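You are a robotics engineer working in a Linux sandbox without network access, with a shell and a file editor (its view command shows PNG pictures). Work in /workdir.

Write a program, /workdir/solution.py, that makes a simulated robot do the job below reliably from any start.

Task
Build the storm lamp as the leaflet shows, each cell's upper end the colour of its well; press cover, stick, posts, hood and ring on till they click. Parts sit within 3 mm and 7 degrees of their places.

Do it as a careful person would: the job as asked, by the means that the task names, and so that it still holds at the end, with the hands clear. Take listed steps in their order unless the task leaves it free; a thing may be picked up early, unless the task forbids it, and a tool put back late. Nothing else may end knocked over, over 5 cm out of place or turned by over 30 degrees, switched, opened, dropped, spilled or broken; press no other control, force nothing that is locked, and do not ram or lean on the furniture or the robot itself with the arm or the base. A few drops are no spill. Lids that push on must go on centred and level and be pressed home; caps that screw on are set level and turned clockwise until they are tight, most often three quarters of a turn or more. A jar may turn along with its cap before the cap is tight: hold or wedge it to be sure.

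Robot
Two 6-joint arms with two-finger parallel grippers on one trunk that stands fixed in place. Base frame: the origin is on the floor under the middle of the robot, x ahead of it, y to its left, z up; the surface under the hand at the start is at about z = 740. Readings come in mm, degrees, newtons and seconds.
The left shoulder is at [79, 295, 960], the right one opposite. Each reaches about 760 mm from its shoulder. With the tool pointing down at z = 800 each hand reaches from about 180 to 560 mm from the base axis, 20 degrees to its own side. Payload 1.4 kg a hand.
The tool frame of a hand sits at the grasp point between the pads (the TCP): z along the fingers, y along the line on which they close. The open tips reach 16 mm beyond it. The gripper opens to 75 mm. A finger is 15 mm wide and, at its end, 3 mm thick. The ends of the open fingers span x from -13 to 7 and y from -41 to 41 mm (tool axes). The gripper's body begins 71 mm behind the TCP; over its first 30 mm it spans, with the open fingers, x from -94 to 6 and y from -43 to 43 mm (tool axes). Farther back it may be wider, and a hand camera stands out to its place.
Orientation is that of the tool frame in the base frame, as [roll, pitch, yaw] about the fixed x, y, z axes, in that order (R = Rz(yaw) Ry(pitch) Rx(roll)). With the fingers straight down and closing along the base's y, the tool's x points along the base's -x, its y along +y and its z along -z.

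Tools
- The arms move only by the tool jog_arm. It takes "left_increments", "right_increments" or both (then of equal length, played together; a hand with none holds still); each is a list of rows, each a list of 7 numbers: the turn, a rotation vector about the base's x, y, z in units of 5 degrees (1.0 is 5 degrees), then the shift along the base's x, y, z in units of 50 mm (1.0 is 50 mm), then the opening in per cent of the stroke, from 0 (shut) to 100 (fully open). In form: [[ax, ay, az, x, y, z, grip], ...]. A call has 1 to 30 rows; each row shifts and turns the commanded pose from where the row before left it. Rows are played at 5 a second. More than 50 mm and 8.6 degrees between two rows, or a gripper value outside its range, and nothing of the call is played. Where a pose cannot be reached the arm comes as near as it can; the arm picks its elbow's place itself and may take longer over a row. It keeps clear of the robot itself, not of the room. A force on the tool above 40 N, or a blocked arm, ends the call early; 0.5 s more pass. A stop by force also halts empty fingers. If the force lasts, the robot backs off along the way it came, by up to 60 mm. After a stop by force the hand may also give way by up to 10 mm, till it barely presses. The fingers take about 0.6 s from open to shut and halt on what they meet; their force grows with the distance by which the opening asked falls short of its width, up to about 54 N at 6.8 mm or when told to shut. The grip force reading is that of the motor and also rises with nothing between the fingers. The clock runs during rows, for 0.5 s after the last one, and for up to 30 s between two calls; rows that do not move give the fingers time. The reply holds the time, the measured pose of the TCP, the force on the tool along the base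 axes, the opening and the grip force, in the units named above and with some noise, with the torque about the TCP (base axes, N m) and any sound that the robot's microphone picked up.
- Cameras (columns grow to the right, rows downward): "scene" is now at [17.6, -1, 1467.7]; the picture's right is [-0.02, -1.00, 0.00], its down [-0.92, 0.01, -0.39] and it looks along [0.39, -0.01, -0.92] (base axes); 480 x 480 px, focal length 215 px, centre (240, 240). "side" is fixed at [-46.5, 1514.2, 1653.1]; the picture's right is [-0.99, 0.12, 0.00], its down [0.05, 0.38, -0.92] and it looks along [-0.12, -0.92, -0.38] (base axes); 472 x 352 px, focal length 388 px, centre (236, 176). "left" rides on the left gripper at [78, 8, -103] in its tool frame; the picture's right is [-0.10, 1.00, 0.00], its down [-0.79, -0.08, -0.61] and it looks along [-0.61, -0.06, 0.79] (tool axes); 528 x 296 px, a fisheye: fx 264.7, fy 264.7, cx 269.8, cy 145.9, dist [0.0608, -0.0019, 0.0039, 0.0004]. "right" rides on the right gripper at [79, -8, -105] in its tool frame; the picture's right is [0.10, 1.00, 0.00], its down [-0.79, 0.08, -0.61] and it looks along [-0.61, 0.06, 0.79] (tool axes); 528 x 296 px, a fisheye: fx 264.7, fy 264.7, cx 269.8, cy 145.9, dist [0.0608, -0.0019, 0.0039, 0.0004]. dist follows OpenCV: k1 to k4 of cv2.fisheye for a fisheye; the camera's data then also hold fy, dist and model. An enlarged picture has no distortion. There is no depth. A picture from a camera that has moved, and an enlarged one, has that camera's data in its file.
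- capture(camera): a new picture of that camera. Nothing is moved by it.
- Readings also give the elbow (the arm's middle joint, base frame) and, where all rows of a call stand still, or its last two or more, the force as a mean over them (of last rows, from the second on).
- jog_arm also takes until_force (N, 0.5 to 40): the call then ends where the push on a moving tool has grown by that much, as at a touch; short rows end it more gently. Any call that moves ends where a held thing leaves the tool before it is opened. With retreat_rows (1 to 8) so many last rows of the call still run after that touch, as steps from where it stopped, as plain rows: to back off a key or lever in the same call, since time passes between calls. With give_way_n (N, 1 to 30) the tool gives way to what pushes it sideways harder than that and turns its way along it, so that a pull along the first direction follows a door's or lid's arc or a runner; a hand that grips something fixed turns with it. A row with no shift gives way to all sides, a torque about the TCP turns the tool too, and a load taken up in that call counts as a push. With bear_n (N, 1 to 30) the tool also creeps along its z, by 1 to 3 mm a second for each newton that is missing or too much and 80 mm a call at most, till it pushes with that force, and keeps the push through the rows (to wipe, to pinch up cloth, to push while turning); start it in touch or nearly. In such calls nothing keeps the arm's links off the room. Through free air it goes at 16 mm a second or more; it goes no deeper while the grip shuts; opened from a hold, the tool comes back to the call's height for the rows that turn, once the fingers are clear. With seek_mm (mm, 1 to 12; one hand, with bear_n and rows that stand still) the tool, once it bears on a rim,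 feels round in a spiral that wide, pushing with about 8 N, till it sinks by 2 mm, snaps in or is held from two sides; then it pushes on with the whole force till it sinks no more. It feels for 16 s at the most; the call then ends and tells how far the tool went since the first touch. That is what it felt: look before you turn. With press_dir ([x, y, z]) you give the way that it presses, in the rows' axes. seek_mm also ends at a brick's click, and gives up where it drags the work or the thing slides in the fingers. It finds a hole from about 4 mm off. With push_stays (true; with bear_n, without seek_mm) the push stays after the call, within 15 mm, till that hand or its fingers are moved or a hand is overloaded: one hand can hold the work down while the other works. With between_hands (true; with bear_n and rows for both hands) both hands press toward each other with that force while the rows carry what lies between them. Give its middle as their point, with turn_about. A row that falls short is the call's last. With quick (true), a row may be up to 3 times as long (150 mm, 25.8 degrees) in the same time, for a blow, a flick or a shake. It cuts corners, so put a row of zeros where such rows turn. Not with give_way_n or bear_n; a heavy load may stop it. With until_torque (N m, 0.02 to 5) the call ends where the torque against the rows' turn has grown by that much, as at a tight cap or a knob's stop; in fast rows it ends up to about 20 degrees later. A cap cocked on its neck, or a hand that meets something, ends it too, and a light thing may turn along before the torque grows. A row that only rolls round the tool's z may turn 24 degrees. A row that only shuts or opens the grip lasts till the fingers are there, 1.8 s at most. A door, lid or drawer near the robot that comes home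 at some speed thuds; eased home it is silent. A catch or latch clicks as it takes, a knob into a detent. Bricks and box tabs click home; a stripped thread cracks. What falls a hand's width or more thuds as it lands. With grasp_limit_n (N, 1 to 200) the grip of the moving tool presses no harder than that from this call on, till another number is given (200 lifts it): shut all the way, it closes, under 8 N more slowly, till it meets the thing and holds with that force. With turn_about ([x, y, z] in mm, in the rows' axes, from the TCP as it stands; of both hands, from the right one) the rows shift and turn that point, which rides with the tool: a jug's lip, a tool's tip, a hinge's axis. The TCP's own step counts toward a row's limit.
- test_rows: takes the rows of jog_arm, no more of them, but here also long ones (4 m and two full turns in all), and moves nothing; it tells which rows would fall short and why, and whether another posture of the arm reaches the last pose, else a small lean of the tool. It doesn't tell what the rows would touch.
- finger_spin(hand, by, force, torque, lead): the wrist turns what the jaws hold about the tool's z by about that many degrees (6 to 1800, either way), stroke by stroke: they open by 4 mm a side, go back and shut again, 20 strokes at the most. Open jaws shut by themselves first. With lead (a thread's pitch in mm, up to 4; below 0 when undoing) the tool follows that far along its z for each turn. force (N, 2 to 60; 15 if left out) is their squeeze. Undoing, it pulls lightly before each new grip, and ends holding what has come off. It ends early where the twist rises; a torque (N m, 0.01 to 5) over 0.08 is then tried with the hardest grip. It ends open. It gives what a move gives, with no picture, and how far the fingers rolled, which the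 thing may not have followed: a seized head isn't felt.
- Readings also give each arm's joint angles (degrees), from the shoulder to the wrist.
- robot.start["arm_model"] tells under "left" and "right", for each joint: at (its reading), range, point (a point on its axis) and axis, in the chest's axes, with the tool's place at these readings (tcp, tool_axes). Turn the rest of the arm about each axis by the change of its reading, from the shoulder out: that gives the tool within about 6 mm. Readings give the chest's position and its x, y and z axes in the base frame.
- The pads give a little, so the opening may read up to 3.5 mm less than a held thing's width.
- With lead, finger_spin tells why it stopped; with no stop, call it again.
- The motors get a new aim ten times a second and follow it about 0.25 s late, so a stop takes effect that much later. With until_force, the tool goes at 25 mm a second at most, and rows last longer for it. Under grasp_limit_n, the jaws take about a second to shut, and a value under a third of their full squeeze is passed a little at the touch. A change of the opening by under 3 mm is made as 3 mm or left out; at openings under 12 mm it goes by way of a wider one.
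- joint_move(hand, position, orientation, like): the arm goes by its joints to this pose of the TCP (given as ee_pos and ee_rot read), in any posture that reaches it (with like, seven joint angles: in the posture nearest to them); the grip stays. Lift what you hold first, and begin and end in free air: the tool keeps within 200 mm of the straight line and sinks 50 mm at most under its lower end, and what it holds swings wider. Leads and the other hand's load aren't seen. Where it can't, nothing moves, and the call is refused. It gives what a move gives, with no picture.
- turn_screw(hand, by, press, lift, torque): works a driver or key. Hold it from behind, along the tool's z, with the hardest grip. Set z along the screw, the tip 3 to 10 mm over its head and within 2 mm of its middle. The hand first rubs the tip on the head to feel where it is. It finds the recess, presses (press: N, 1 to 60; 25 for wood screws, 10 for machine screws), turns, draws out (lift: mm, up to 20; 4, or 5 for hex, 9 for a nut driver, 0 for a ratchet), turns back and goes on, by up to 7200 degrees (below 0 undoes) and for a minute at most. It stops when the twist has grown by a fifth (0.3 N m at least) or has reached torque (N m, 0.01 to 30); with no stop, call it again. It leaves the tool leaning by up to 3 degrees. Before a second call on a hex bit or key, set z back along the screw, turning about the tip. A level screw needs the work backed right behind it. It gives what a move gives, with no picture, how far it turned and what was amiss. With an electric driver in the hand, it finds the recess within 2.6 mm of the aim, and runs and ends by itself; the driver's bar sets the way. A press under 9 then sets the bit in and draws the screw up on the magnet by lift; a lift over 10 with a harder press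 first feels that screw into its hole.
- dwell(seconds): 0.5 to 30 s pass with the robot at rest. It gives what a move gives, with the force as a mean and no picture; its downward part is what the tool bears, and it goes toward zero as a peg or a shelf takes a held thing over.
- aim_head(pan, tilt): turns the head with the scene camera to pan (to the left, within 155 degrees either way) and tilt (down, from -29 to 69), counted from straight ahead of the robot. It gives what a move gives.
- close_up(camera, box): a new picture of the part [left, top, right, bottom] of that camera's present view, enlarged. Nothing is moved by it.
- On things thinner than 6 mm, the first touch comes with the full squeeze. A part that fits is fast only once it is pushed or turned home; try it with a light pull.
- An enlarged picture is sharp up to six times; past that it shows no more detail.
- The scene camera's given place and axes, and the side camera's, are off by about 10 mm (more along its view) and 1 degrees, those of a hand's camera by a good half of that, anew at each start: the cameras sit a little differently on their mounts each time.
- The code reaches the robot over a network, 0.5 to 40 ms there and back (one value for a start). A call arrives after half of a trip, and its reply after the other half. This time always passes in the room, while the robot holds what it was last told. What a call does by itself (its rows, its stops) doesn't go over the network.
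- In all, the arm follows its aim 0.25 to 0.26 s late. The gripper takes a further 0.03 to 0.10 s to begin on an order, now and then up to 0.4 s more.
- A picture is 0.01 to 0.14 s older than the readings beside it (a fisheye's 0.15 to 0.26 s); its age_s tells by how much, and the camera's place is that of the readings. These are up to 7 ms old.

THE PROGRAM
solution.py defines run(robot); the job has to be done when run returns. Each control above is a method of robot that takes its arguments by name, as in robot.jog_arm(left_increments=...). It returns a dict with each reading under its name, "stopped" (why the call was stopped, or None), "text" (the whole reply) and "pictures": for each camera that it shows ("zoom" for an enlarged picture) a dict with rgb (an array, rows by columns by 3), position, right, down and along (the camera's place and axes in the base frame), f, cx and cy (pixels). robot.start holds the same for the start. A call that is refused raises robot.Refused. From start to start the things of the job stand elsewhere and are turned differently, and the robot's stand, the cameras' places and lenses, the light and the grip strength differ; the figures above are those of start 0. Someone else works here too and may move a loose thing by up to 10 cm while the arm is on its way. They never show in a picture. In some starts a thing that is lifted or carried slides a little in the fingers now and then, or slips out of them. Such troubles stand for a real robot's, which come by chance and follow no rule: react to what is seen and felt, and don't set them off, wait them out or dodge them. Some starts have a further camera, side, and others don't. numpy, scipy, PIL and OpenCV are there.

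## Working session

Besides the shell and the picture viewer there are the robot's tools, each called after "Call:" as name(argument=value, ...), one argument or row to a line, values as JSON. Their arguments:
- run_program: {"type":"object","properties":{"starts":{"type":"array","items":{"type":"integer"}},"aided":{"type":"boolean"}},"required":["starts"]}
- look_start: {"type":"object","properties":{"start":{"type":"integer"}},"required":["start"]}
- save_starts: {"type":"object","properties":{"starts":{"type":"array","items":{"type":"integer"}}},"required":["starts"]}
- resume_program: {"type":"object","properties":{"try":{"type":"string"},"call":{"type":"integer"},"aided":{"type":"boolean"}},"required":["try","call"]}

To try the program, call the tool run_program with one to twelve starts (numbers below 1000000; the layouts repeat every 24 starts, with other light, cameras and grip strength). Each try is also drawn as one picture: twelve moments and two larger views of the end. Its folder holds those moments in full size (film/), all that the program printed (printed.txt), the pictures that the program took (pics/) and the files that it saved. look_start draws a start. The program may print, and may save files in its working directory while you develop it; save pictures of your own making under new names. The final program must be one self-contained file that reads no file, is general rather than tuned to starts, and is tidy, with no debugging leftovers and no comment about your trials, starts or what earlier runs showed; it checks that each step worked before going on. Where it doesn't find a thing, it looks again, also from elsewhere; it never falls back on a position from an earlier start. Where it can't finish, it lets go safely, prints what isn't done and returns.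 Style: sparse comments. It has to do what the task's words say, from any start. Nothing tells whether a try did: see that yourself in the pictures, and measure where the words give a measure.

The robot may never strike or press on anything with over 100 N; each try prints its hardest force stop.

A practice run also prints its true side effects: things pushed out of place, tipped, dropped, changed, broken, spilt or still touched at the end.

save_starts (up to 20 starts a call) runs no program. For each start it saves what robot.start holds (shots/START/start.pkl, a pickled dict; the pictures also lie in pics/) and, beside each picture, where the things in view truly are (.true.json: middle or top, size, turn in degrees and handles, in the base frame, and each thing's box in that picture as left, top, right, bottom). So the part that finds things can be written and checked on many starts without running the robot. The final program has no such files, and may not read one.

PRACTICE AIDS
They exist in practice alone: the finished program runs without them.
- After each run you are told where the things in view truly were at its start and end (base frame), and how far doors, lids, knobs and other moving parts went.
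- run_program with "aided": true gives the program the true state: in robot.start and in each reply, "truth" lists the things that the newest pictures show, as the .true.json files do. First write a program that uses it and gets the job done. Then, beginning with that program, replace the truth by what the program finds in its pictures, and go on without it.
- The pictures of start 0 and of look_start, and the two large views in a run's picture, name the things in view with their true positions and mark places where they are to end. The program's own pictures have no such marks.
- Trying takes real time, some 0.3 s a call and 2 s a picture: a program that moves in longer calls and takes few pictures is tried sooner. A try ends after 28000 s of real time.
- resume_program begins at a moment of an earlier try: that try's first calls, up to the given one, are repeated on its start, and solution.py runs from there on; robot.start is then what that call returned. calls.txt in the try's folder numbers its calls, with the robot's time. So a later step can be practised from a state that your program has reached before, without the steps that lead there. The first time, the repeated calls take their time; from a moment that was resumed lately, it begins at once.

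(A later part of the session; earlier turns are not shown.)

```bash
cd /workdir && cat src/j_job.py
```

```text
# ---------------------------------------------------------------- handling

PAD = np.array([0.5, 0, 10])
TIPS = np.array([[7, 0, TIP], [-4.7, 0, TIP]])
LEANS = (10, 0, 20, -10, 30, -20, 40, -30, 50)
YAWS = np.arange(0, 360, 15)
GAP, SIDE_GAP = 22, 14


def lifted(T, height):
    return at(z=height) @ T


def top_of(kind):
    return max(piece[-1] for piece in BULK[kind])


def grasp(kind, yaw, lean):
    """The tool's pose in the frame of a part that it holds."""
    R = hand_axes(yaw, lean)
    return pose(R, (GRIPS[kind][1] + ((PAD - TIPS) @ R[2]).max()) * UP - R @ PAD)


def grasps(kind, yaws=YAWS):
    """Ways to hold an upright part, in groups: how unusual the lean is, and the poses."""
    if kind == "ring":
        return [(((lean - 8) / 20) ** 2 + (tilt / 20) ** 2,
                 [lifted(pose(turn([0, tilt, 0])), HOOP) @ lifted(grasp(kind, yaw, lean), -HOOP) for yaw in (90, 270)])
                for lean in LEANS for tilt in (0, -15, 15, -30, 30)]
    return [(((lean - 8) / 20) ** 2, [grasp(kind, yaw, lean) for yaw in yaws]) for lean in LEANS]


def side_grasps(kind, T):
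    """Ways to take a part that lies at T, best by its lower half: how unusual each is, and the pose."""
    (_, height, width, along), middle = SIDES[kind], SHAPES[kind].middle[2]
    floor, heading = apply(T, middle * UP)[2] - height, np.degrees(np.arctan2(T[1, 2], T[0, 2]))
    places = [(0, along, 0, width)] + [(8, z, 0, width) for z in (middle, 2 * middle - 12, 14) if kind != "ring"]
    places += [(8, middle, 90, 2 * middle)] * (kind in CELLS)
    for (odd, along, across, width), yaw, lean, roll in itertools.product(places, (0, 180), LEANS, (0, -8, 8, -16, 16, -24, 24)):
        corners = np.vstack([TIPS + [0, s * (width / 2 + SIDE_GAP / 2 + 3), 0] for s in (-1, 1)])
        R = turn([0, 0, heading + across]) @ turn([roll, 0, 0]) @ hand_axes(yaw, lean)
        tool = pose(R, apply(T, along * UP) - R @ (PAD - 4 * UP))
        lift = max(0, floor + 1.5 - apply(tool, corners)[:, 2].min())
        short = max(0, lift / -R[2, 2] - 4)
        if short < 2.6 and not (across and roll):
            odd += 4 * (kind == "ring" and yaw == 0)
            yield odd + ((lean - 8) / 25) ** 2 + (roll / 12) ** 2 + short ** 2, inv(T) @ tool @ at(z=lift / R[2, 2])


def endwise(G):
    return abs(G[2, 1]) > 0.8


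def span_of(kind, T, G):
    return top_of(kind) if endwise(G) else SIDES[kind][2] if lies(kind, T) else GRIPS[kind][0]


def rise_of(kind, T):
    """How far over its grasp the open hand is clear of a part."""
    return SIDES[kind][2] / 2 + 32 if lies(kind, T) else top_of(kind) - GRIPS[kind][1] + 25


def way_to(kind, T):
    """From where a hand comes to a part."""
    return UP if lies(kind, T) else T[:3, 2]


def opening_for(kind, T, G):
    return min(STROKE, span_of(kind, T, G) + (SIDE_GAP if lies(kind, T) else GAP))


def hand_at(G, opening):
    balls = hand_balls(opening)
    return apply(G, balls[:, :3]), balls[:, 3]


def in_fingers(part):
    return inv(part.T) @ pose(p=PAD)


class Hands(Finder):
    """Taking loose parts and setting them down."""

    def costs(self, arm, poses, way, opening, obstacles, pressed=False):
        """How awkward each pose is, with the straight way out from it; infinite where it cannot be had."""
        poses = np.array(poses)
        line = np.stack([poses] * 3, 1)
        line[..., :3, 3] += np.linspace(0, 1, 3)[:, None] * way[..., None, :]
        q = arm.posture(line)
        slack = arm.chain.slack(q).min(1)
        cost, ok = np.full(len(poses), np.inf), slack > 4
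        if ok.any():
            q, poses = q[ok], poses[ok]
            room = self.clearance(arm, q, obstacles, hand_balls(opening)).min(1)
            cost[ok] = (np.maximum(0, 16 - slack[ok]) / 6) ** 2 + (np.maximum(0, 7 - room) / 3) ** 2 + (q[:, 0, 5] / 80) ** 2
            cost[ok] += np.where(room < min(-0.5, 2 - self.attempt), np.inf, 0)
            cost[ok] += 8 * hidden_by_robot((poses @ arm.mount)[:, :3, 3], poses[:, :3, 3] - 20 * UP)
            if pressed:
                cost[ok] += [min(6, (norm(np.degrees(arm.chain.rates(one[0])[2, 3:])) / 50) ** 2) for one in q]
        return cost + self.random.exponential(0.01 + 0.7 * self.attempt, len(cost))

    def takes(self, part, T):
        """The ways to take a part that rests at T, best first: cost, arm, grasp."""
        kind, lying, ways = part.kind, lies(part.kind, T), []
        options = side_grasps(kind, T) if lying else [(unusual, G) for unusual, group in grasps(kind) for G in group]
        way = rise_of(kind, T) * way_to(kind, T)
        for opening, group in itertools.groupby(options, lambda option: opening_for(kind, T, option[1])):
            unusual, group = zip(*group)
            for arm in self.arms:
                costs = unusual + self.costs(arm, lifted(T, 5 * lying) @ np.array(group), way, opening, self.obstacles(part))
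                ways += [(cost, arm, G) for cost, G in zip(costs, group) if cost < np.inf]
        return sorted(ways, key=lambda way: way[0])

    def plan(self, part, T, targets, high, pressed):
        """The best way to take a part from T towards one of the targets: cost, arm, grasp, which target."""
        kind, best, takes = part.kind, (np.inf, None, None, None), self.takes(part, T)
        if lies(kind, T):
            passed = {arm: self.deliveries(self.other(arm), part, targets, high, pressed) for arm in self.arms}
        obstacles, tried = self.obstacles(part), set()
        for first, arm, G in takes:
            if first > best[0]:
                break
            if lies(kind, T):
                second, _, which = self.beside(kind, G, passed[arm], 1)[0]
            elif kind in KEYED or (arm, round(G[2, 2], 3), round(G[2, 0], 3)) not in tried:
                tried.add((arm, round(G[2, 2], 3), round(G[2, 0], 3)))
                costs = self.costs(arm, np.array(targets) @ G, high * UP, GRIPS[kind][0] + 6, obstacles, pressed)
                second, which = costs.min(), costs.argmin()
            else:
                continue
            best = min(best, (first + second, arm, G, which), key=lambda way: way[0])
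        return best

    def deliveries(self, arm, part, targets, high, pressed):
        """The grasps in which an arm can bring a part that it is handed to a target: cost, grasp, which target."""
        ways = []
        for unusual, group in grasps(part.kind, (90, 270)):
            for G in group:
                cost = self.costs(arm, np.array(targets) @ G, high * UP, GRIPS[part.kind][0] + 6, self.obstacles(part), pressed)
                ways.append((unusual + cost.min(), G, cost.argmin()))
        return sorted([way for way in ways if way[0] < np.inf], key=lambda way: way[0])

    def beside(self, kind, held, deliveries, count):
        """The best few of the deliveries that leave room for a hand that holds the part from the side."""
        giver, width, best = hand_at(held, span_of(kind, LYING[kind], held) + 8), GRIPS[kind][0], [(np.inf, None, None)] * count
        for cost, G, which in deliveries:
            if cost < best[-1][0]:
                room = min(apart(hand_at(G, opening), giver, 0) for opening in (width, width + GAP))
                cost += (max(0, 12 - room) / 3) ** 2 if room > 3 else np.inf
                best = sorted(best + [(cost, G, which)], key=lambda way: way[0])[:count]
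        return best

    def meetings(self, giver, G):
        """Poses of a held part at which the other hand can take it in the grasp G, best first: cost, pose."""
        part, taker, side = giver.load, self.other(giver), np.sign(giver.parent.T[1, 3])
        q = self.random.uniform([-80, -50, -30, -115, -60, -100], [10, 40, 55, -20, 60, 100], (40000, 6)) * [side, 1, 1, 1, 1, 1]
        T = giver.parent.T @ giver.chain.pose(q) @ part.T
        T = T[((T[:, :3, 3] > [230, -150, 850]) & (T[:, :3, 3] < [480, 150, 1100])).all(1)]
        T = T[taker.chain.slack(taker.posture(T @ G)) > 15][:400]
        tools, obstacles = (T @ inv(part.T), T @ G), self.obstacles()
        cost = (self.costs(giver, tools[0], -60 * tools[0][:, :3, 2], giver.span + 10, obstacles)
                + self.costs(taker, tools[1], 70 * T[:, :3, 2], STROKE, obstacles))
        q = giver.posture(tools[0]), taker.posture(tools[1])
        for arm, postures in zip((giver, taker), q):
            cost += (np.maximum(0, 35 - self.clearance(arm, postures, obstacles)) / 10) ** 2
            cost += ((postures[:, 3:5] - [-60, 0]) ** 2).sum(1) / 3000 + (T[:, 2, 3] - TABLE) / 250
        return [(cost[i], T[i]) for i in np.argsort(cost)[:40] if cost[i] < np.inf
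                and apart(arm_balls(giver, q[0][i]), arm_balls(taker, q[1][i]), 30) > 0]

    def sites(self, arm, part, T, G):
        """Free places for a part, upright unless it lies at T, easiest first in the grasp G: cost, pose."""
        radius, rest, obstacles = part.shape.radius, at(z=TABLE), self.obstacles(part)[1:]
        if lies(part.kind, T):
            radius, rest = part.shape.size, rest @ LYING[part.kind] @ at(yaw=np.degrees(np.arctan2(T[2, 0], T[2, 1])))
        points = self.random.uniform(self.area.min(0), self.area.max(0), (3000, 2))
        sides = ConvexHull(self.area).equations
        room = distances(np.c_[points, np.full(len(points), TABLE + 15)], obstacles)
        room = np.minimum(room, 30 - (points @ sides[:, :2].T + sides[:, 2]).max(1)) - radius
        points = points[room > min(35, np.sort(room)[-60])][:200]
        poses = np.array([at(*point, 0, self.random.uniform(0, 360)) @ rest for point in points])
        costs = self.costs(arm, poses @ G, 40 * UP, opening_for(part.kind, T, G), obstacles)
        return [(costs[i], poses[i]) for i in np.argsort(costs)[:15] if costs[i] < np.inf]

    def pick(self, arm, part, G):
        kind, T = part.kind, part.place()
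        part.sideways, rise, way = lies(kind, T), rise_of(kind, T), way_to(kind, T)
        width, arm.opening = span_of(kind, T, G), opening_for(kind, T, G)

        def aim(height):
            return pose(p=height * way) @ part.place() @ G

        self.travel(arm, arm.posture(aim(rise)), arm.posture(aim(0)))
        self.check_neighbours(arm, part)
        for height in (rise, rise - 20, 0):
            if height < rise:
                arm.move(aim(height), learn=height > 0)
            part.loosen([1, 1, 0, 0, 0, 1], part.level())
            if not self.sees(arm, part, 18):
                raise Astray(part)
            arm.trim(aim(height), PAD, [1.5, 1.5, 4 if height else 1.2, 1.5, 1.5, 3], 3)
        part.origin = part.place()
        if not self.close_on(arm, part, width):
            raise Astray(part)
        arm.move(lifted(arm.place(), 36), 4)
        self.check_hold(arm)

    def close_on(self, arm, part, width):
        """Shut the fingers; where they hold the part, it has been drawn to their middle."""
        arm.grip(0, GRIPS[part.kind][2])
        self.say("width", arm.width)
        if not width - 5 < arm.width < width + 3:
            return False
        T = part.place(arm)
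        pad = part.shape.middle if endwise(inv(T)) else apply(inv(T), PAD)[2] * UP
        R = T[:3, :3] if endwise(inv(T)) or width == GRIPS["ring"][0] else swing(T[:3, 2], T[:3, 2] * [1, 0, 1]) @ T[:3, :3]
        T = pose(R, apply(T, pad) * [1, 0, 1] - R @ pad)
        part.put(arm, T, [1, 0.5, 1, 1, 2, 2], inv(T) @ pose(p=PAD))
        arm.load, arm.span = part, width
        return True

    def hand_over(self, giver, *job):
        """Pass a part that is held from the side to the other hand, which takes it by its top; which target that suits."""
        part, taker, width = giver.load, self.other(giver), GRIPS[giver.load.kind][0]
        rise, deliveries = rise_of(part.kind, at()), self.deliveries(taker, part, *job)
        ways = [(first + second, T, G, which) for first, G, which in self.beside(part.kind, inv(part.T), deliveries, 10)
                if G is not None for second, T in self.meetings(giver, G)[:2]]
        for cost, T, G, which in sorted(ways, key=lambda way: way[0])[:5]:
            self.say("plan", "pass", cost, taker.side, np.degrees(np.arccos(-G[2, 2])), T[:3, 3])
            self.travel(giver, giver.posture(T @ inv(part.T)))
            self.check_hold(giver)
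            taker.opening = opening_for(part.kind, at(), G)
            path = self.plan_travel(taker, taker.posture(part.place() @ lifted(G, rise)))
            if path is not None:
                break
        else:
            raise Trouble("the hands cannot meet")
        taker.drive(path)
        try:
            for height in (rise, rise - 25, 0):
                if height < rise:
                    taker.move(part.place() @ lifted(G, height), 4)
                for eye in (giver, taker):
                    self.look(eye, apply(part.place(), part.shape.middle), part.shape.size + 25, part, self.other(eye), least=0.2)
                taker.trim(part.place() @ lifted(G, height), PAD, [1.5, 1.5, 1.5, 2, 2, 2], 3)
            if not self.close_on(taker, part, width):
                raise Trouble("the %s was not handed over" % part.kind)
        except Trouble:
            taker.grip(width + GAP)
            taker.move(part.place() @ lifted(G, rise), 4)
            raise
        giver.load, part.sideways = None, False
        giver.grip(giver.span + 8)
        giver.move(giver.place() @ at(z=-55), 4)
        return which

    def sees(self, arm, part, margin):
        score, = self.look(arm, apply(part.place(), part.shape.middle), part.shape.size + margin, part)
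        return score is not None and score > 0.15

    def check_neighbours(self, arm, part):
        """Someone may have moved a thing into the hand's way."""
        pic = self.picture(arm)
        for one in self.parts:
            if one is not part and one.parent is None and one.kind not in ("board", "post", "stick"):
                edges = Edges(pic, one.shape, one.place(arm.camera), self.scenery(arm.camera, one))
                if norm(one.T[:3, 3] - part.place()[:3, 3]) < 230 and edges.share > 0.6:
                    if (self.sense(pic, one, 0.3) or 0) < 0.18 and not self.sees(arm, one, 30):
                        raise Astray(one)

    def check_hold(self, arm, helpers=()):
        """See how the part sits in the fingers, where it may have slid."""
        part = arm.load
        for spread in (1, 4):
            part.loosen(spread * np.array([1, 0.2, 1.5, 0.5, 3, 2]), in_fingers(part))
            for eye in (arm, *helpers):
                score, = self.look(eye, apply(part.place(), part.shape.middle), part.shape.size + 10 * spread, part, least=0.22)
                if score is not None and score > 0.22:
                    return
        raise Trouble("the %s sits badly in the fingers" % part.kind)

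    def release(self, arm, parent):
        part, arm.load = arm.load, None
        part.attach(parent)
        part.loosen([0.7, 0.7, 1, 1, 1, 1])
        arm.grip(arm.span + 10)
        self.back_off(arm, rise_of(part.kind, part.place()) - 5)

    def back_off(self, arm, height):
        for share in (1, 0.6, 0.3):
            try:
                return arm.move(lifted(arm.place(), share * height), 4)
            except Astray:
                raise
            except Trouble:
                continue

    def set_down(self, arm, T):
        part = arm.load

        def aim(height):
            return lifted(T, height) @ inv(part.T)

        self.travel(arm, arm.posture(aim(36)), arm.posture(aim(0)))
        self.check_hold(arm)
        arm.move(aim(18), 4)
        arm.trim(aim(18), part.T[:3, 3], [0.8, 0.8, 3, 1, 1, 3], 3)
        arm.move(aim(-2), 3, learn=False)
        self.release(arm, None)
        self.stand(part, T, 3)
        if not self.sees(arm, part, 25):
            raise Astray(part)

    def relay(self, part, judge):
        """Set a part down elsewhere if it is much easier to go on from there."""
        direct, takes = judge(part.place()), self.takes(part, part.place())
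        if not takes or direct < takes[0][0] + 9:
            return
        take, arm, G = takes[0]
        ways = [(first / 2 + judge(T), T) for first, T in self.sites(arm, part, part.place(), G)]
        cost, T = min(ways, key=lambda way: way[0], default=(np.inf, None))
        self.say("relay", part.kind, direct, cost, T is not None and T[:3, 3])
        if take + cost < direct - 5:
            part.seat = None
            self.pick(arm, part, G)
            self.set_down(arm, T)

    def put_back(self, arm):
        """Set the held part down on a free place."""
        part = arm.load
        self.park(self.other(arm))
        for _, T in self.sites(arm, part, part.origin if part.sideways else at(), inv(part.T))[:3]:
            if self.plan_travel(arm, arm.posture(lifted(T, 36) @ inv(part.T))) is not None:
                return self.set_down(arm, T)
        raise Trouble("no place for the %s" % part.kind)
```

```bash
cd /workdir && cat src/k_lamp.py
```

```text
# ---------------------------------------------------------------- the lamp

class Builder(Hands):
    """Putting the parts in and pressing them home."""

    def __init__(self, robot):
        super().__init__(robot)
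        self.todo, self.astray, self.helpers = [], [], []

    def host(self, part):
        return self.get(SEATS[part.kind][0])[0]

    def lamp(self):
        """The lamp's root, then what is built onto it and is not shut in."""
        built = [self.root]
        for part in built:
            built += [one for one in self.parts if one.parent is part and one.kind != "base"]
        return built

    def seat(self, part):
        return self.host(part).place() @ part.seat

    def off(self, part):
        return gap(self.seat(part), part.place())

    def watch(self, arm, part):
        """See a part and the lamp together, from the working hand and from the other one."""
        host, lamp, seen = self.host(part), [one for one in self.lamp() if one is not part], np.zeros(2)
        self.root.loosen([0.3, 0.3, 0.05, 0.05, 0.05, 0.3])
        if part is arm.load:
            part.loosen([0.3, 0.15, 0.3, 0.2, 0.5, 0.3], in_fingers(part))
        for eye in [arm] + self.helpers:
            ends = np.array([apply(part.place(), part.shape.middle), apply(host.place(), top_of(host.kind) * 0.7 * UP)])
            scores = [score or 0 for score in self.look(eye, ends.mean(0), 55 + norm(ends[0] - ends[1]) / 2, *lamp, part)]
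            seen = np.maximum(seen, [max(scores[:-1]), scores[-1]])
        self.say("  off", self.off(part), arm.force)
        return seen > 0.18

    def aim(self, arm, height, x=0, y=0):
        """The tool's pose that holds its part this high over the seat."""
        return self.seat(arm.load) @ at(x, y, height) @ inv(arm.load.T)

    def line_up(self, arm, height, rough=1, aside=(0, 0)):
        part = arm.load
        slack = rough * np.array([0.6, 0.6, 1.6, 0.9, 0.9, 0.8 if part.kind in ("cover", "hood") else 2])
        for _ in range(4):
            lamp_seen, part_seen = self.watch(arm, part)
            if not lamp_seen:
                raise Astray(self.root)
            if not part_seen:
                self.check_hold(arm, self.helpers)
            if arm.trim(self.aim(arm, height, *aside), part.T[:3, 3], slack) == 0 or rough > 1:
                break

    def touched(self, arm, part):
        """Look again after a contact that may have shifted the lamp or the part; its height over the seat."""
        self.root.loosen([0.7, 0.7, 0, 0, 0, 0.7])
        part.loosen([0.5, 0.1, 1, 0.3, 1, 0.3], in_fingers(part) if part is arm.load else at())
        self.watch(arm, part)
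        return self.off(part)[2]

    def sink(self, arm, height, slack, aside=(0, 0)):
        """Lower the part to a height, and work it to and fro where it sticks."""
        part = arm.load
        arm.move(self.aim(arm, height - 1, *aside), 2, learn=False)
        if self.touched(arm, part) < height + slack:
            return True
        self.say("stuck at", height)
        turns = np.radians(np.arange(0, 721, 60))
        path = [self.aim(arm, height - 1, r * np.cos(a), r * np.sin(a)) for a, r in zip(turns, 1.5 * np.sin(turns / 4))]
        arm.drive(arm.posture(np.array(path)), push=(-3 * UP, part.T[:3, 3]))
        arm.relax()
        return self.touched(arm, part) < height + slack

    def press(self, arm, part, G, point, most):
        """Press down, harder and harder, till it snaps or the tool at G on the part has sunk past the seat."""
        snaps = arm.snaps
        for force in range(6, most + 1, 6):
            height = gap(self.seat(part), arm.place() @ inv(G))[2]
            if arm.snaps > snaps or height < -5:
                break
            here = arm.posture(self.seat(part) @ at(z=height - 1) @ G)
            text = arm.drive([here] * 3, push=(-force * UP, point))
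            self.say("press", force, gap(self.seat(part), arm.place() @ inv(G)), arm.force, text)
        arm.relax()

    def call_helper(self, arm, part, later):
        """Have the other hand's camera look at the seat from the side."""
        host, mouth = self.host(part), SEATS[part.kind][2]
        marks = [apply(self.seat(part), [0, 0, mouth + z]) for z in (0, 20, 40)]
        marks += [apply(host.place(), [x, y, top_of(host.kind) * 0.7]) for x, y in WELLS * np.array(1.7)]
        if part.kind == "hood":
            marks += [apply(self.seat(part), [x, 0, -10]) for x in (-POST_X, POST_X)]
        across = self.seat(part)[:3, 3] - arm.camera.place()[:3, 3]
        self.helpers = [self.other(arm)] * self.view(self.other(arm), marks, 200, across, [arm.posture(later)])

    def put_in(self, arm):
        part, kind = arm.load, arm.load.kind
        mouth, rest, high = SEATS[kind][2:]
        self.travel(arm, arm.posture(self.aim(arm, high)), arm.posture(self.aim(arm, 0)))
        self.call_helper(arm, part, self.aim(arm, 0))
        self.check_hold(arm, self.helpers)
        self.root.loosen([1, 1, 0, 0, 0, 1])
        self.line_up(arm, high, 2)
        if high - mouth > 60:
            arm.move(self.aim(arm, mouth + 32), 4)
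            self.line_up(arm, mouth + 32, 1.5)
        snaps, aside = arm.snaps, np.zeros(2)
        for attempt in range(6):
            arm.move(self.aim(arm, mouth + 4, *aside), 4)
            self.line_up(arm, mouth + 4, aside=aside)
            if self.sink(arm, max(rest, mouth - 7), 1.8, aside) and (mouth - 7 < rest or self.sink(arm, rest, 6)):
                break
            aside = np.clip(0.7 * (aside - self.off(part)[:2]), -3, 3) + self.random.normal(0, 0.2 * attempt, 2)
        else:
            raise Trouble("the %s does not go in" % kind)
        if kind in CLICKS and (arm.snaps == snaps or self.off(part)[2] > 1.5):
            self.press(arm, part, inv(part.T), part.T[:3, 3], 36)
            self.touched(arm, part)
        part.clicked = arm.snaps > snaps
        self.release(arm, self.host(part))

    def push_home(self, part):
        """Press on the top of a part with the fingertips."""
        kind, options = part.kind, []
        opening = 15 if kind in ("cover", "hood") else 3
        for arm, lean in itertools.product(self.arms, LEANS):
            axes = [hand_axes(yaw, lean) for yaw in ((0, 180) if kind == "ring" else YAWS)]
            tip = TIPS.mean(0) + [np.clip(lean / 2, -4, 4), 0, 0]
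            group = [pose(R, (top_of(kind) + 1) * UP - R @ tip) for R in axes]
            cost = self.costs(arm, self.seat(part) @ np.array(group), 35 * UP, opening, self.obstacles(part), True)
            options.append((cost.min() + (lean / 15) ** 2, arm, group[cost.argmin()], tip))
        cost, arm, G, tip = min(options, key=lambda option: option[0])
        if cost == np.inf:
            raise Trouble("the top of the %s is out of reach" % kind)
        arm.opening = opening
        self.travel(arm, arm.posture(lifted(part.place() @ G, 25)), arm.posture(part.place() @ G))
        self.call_helper(arm, part, part.place() @ G)
        for height in (25, 5):
            arm.move(lifted(part.place() @ G, height), 4)
            if not self.watch(arm, part).all():
                raise Astray(part)
            arm.trim(lifted(part.place() @ G, height), tip, [0.7, 0.7, 2, 2, 2, 3], 3)
        snaps = arm.snaps
        arm.move(lifted(part.place() @ G, -2), 2, learn=False)
        self.press(arm, part, G, tip, 42 if kind in CLICKS else 12)
        part.clicked = arm.snaps > snaps or part.pushed
        part.pushed = True
        self.back_off(arm, 25)
        return arm

    def is_home(self, arm, part):
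        """Whether a part that has been let go sits in its seat; raises where it is not even near."""
        self.root.loosen([1, 1, 0, 0, 0, 1])
        part.loosen([0.3, 0.3, 3, 1, 1, 1])
        if not self.watch(arm, part).all():
            part.loosen([2, 2, 6, 4, 4, 4])
            points = [apply(self.seat(part), [0, 0, z]) for z in (SEATS[part.kind][2], top_of(part.kind))]
            if not any(min(self.sense(pic, one) or 0 for one in (self.host(part), part)) > 0.18
                       for pic in self.close_looks(points, 60)):
                raise Astray(part)
        off = self.off(part)
        self.say("left at", off, part.clicked)
        if norm(off[:2]) > 3 or norm(off[3:5]) > 6 or part.kind in KEYED and abs(off[5]) > 5:
            part.attach(None)
            return False
        return off[2] < 2.2 and (part.clicked or part.kind not in CLICKS)

    def bring(self, part, seats):
        """Take a part up, unless it is in hand, and put it into one of its seats."""
        if part.kind not in KEYED:
            seats = [seat @ at(yaw=yaw) for seat in seats for yaw in YAWS]
        job = [self.host(part).place() @ seat for seat in seats], SEATS[part.kind][4], part.kind in CLICKS
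        part.clicked = part.pushed = False
        if part.parent is None:
            if part.kind not in TOPPLES or lies(part.kind, part.place()):
                self.relay(part, lambda T: self.plan(part, T, *job)[0])
            cost, arm, G, which = self.plan(part, part.place(), *job)
            self.say("plan", part.kind, cost, arm and arm.side, arm and np.degrees(np.arccos(-(part.place() @ G)[2, 2])))
            if arm is None:
                raise Astray(part) if self.attempt % 3 == 1 else Trouble("the %s cannot be brought to its place" % part.kind)
            part.seat = seats[which]
            self.pick(arm, part, G)
        if part.sideways:
            part.seat = seats[self.hand_over(part.parent, *job)]
        arm = part.parent
        self.put_in(arm)
        return arm

    def find_lamp(self):
        """Look for the lamp by its topmost broad part, and move all of it there."""
        top = [part for part in self.lamp() if part.kind in ("base", "cover", "hood")][-1]
        if len(self.lamp()) == 1 and top.kind == "base":
            return self.find(top)
        T, lamp = top.place(), self.lamp() + self.get("base")
        for spot, pic in self.explore([T[:2, 3] + d for d in ((0, 0), (60, 60), (-60, -60), (60, -60), (-60, 60))]):
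            others = self.scenery(pic.arm.camera, *lamp)
            for merit, _, S in self.sightings(pic, spot, top.kind, at(z=T[2, 3] - TABLE), others):
                if merit > 0.24:
                    spin = wrap(yaw_of(S) - yaw_of(T), 180)
                    self.stand(self.root, at(*S[:2, 3], 0, spin) @ at(*-T[:2, 3]) @ self.root.place(), 6)
                    if (self.sense(pic, top) or 0) > 0.24:
                        return
        raise Trouble("the lamp is lost")

    def find_board(self):
        """Look for the board, and move what stands in it along."""
        board, = self.get("board")
        inside = [(part, part.place(board)) for part in self.parts
                  if part is not board and part.parent is None and self.over_board(part.T[:3, 3])]
        self.find(board)
        for part, T in inside:
            self.stand(part, board.place() @ T, 3)

    def recover(self):
        """Draw the hands back, find what has gone astray, and now and then set a part down to take it anew."""
        for arm in self.arms:
            if arm.load is None and arm.opening == 0:
                arm.grip(arm.width + 20)
            if arm.place()[2, 3] < TABLE + 260:
                self.back_off(arm, 45)
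        while self.astray:
            part = self.astray[0]
            if part is self.root:
                self.find_lamp()
            else:
                if part.place()[2, 3] < TABLE + 18 and self.over_board(part.place()[:3, 3]):
                    self.find_board()
                self.find(part)
            self.astray = [one for one in self.astray if one is not part]
        for arm in self.arms:
            part = arm.load
            if part and (part.seat is None or self.attempt % 2 == 0 and (part.sideways or part.kind not in TOPPLES)):
                self.put_back(arm)

    def persist(self, work, failure):
        """Try a piece of work until it tells that it is done, setting things right in between."""
        trouble = None
        for self.attempt in range(8):
            try:
                if trouble:
                    self.recover()
                    trouble = None
                if work():
                    return
            except (Trouble, self.robot.Refused, np.linalg.LinAlgError) as new:
                self.say("TROUBLE", str(new))
                trouble = new
                self.astray += [new.part] if isinstance(new, Astray) else []
        raise Trouble("%s: %s" % (failure, trouble) if trouble else failure)

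    def fit(self, part, seats):
        """Bring a part to one of its seats, or press it further, and tell whether it is home."""
        arm = self.push_home(part) if part.parent is self.host(part) else self.bring(part, seats)
        return self.is_home(arm, part)

    def make_way(self, part, height):
        """Move a late part, whose seat is this high over the base, out from behind the lamp that is to be."""
        seats = [self.root.place() @ at(z=height, yaw=yaw) for yaw in (0, 180)]

        def judge(T):
            self.furniture += [prism(self.root.place(), 0, 0, 0, 0, 54, 0, height - 14)]
            cost = self.plan(part, T, seats, SEATS[part.kind][4], True)[0]
            self.furniture.pop()
            return cost

        self.relay(part, judge)
        return True

    def steps(self):
        """The leaflet's order: each part with the seats that it may take."""
        cells = {kind: self.get(kind) for kind in CELLS}
        wells = sorted(zip(WELLS, self.wells), key=lambda well: well[1] == "R")
        steps = [(cells[CELLS[colour == "K"]].pop(), [(x, y, 0)]) for (x, y), colour in wells]
        steps += [(self.get(kind)[0], [(0, 0, 0)]) for kind in ("cover", "stick", "reflector", "globe")]
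        steps += [(post, [(x, 0, 0)]) for post, x in zip(self.get("post"), (POST_X, -POST_X))]
        steps += [(self.get(kind)[0], [(0, 0, 0), (0, 0, 180)]) for kind in ("hood", "ring")]
        return [(part, [at(x, y, SEATS[part.kind][1], yaw) for x, y, yaw in seats]) for part, seats in steps]

    def prepare(self):
        self.persist(self.survey, "the parts are not all found")
        self.chart()
        self.todo, height = self.steps(), SEATS["cover"][1]
        for part in self.get("hood") + self.get("ring"):
            height += SEATS[part.kind][1]
            self.persist(lambda: self.make_way(part, height), "the %s stands in the way" % part.kind)

    def build(self):
        while self.todo:
            part, seats = self.todo[0]
            self.mark("s%d" % (12 - len(self.todo)))
            self.persist(lambda: self.fit(part, seats), "the %s is not home" % part.kind)
            if part.kind == "cover":
                part.attach(None)
                self.root.attach(part)
                self.root = part
            self.todo.pop(0)
        self.mark("s12")

    def withdraw(self):
        """Set down whatever is held, and take both hands away."""
        for arm in self.arms:
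            for _ in range(3):
                with contextlib.suppress(Trouble, self.robot.Refused):
                    if arm.place()[2, 3] < TABLE + 260:
                        self.back_off(arm, 30)
                    if arm.load is not None:
                        self.put_back(arm)
                    self.park(arm)
                    break


def run(robot):
    job = Builder(robot)
    try:
        job.prepare()
        job.build()
        print("The lamp is built.")
    except Trouble as trouble:
        print("Not done: %s. Not fitted: %s." % (trouble, ", ".join(part.kind for part, _ in job.todo) or "all parts"))
    job.withdraw()
```

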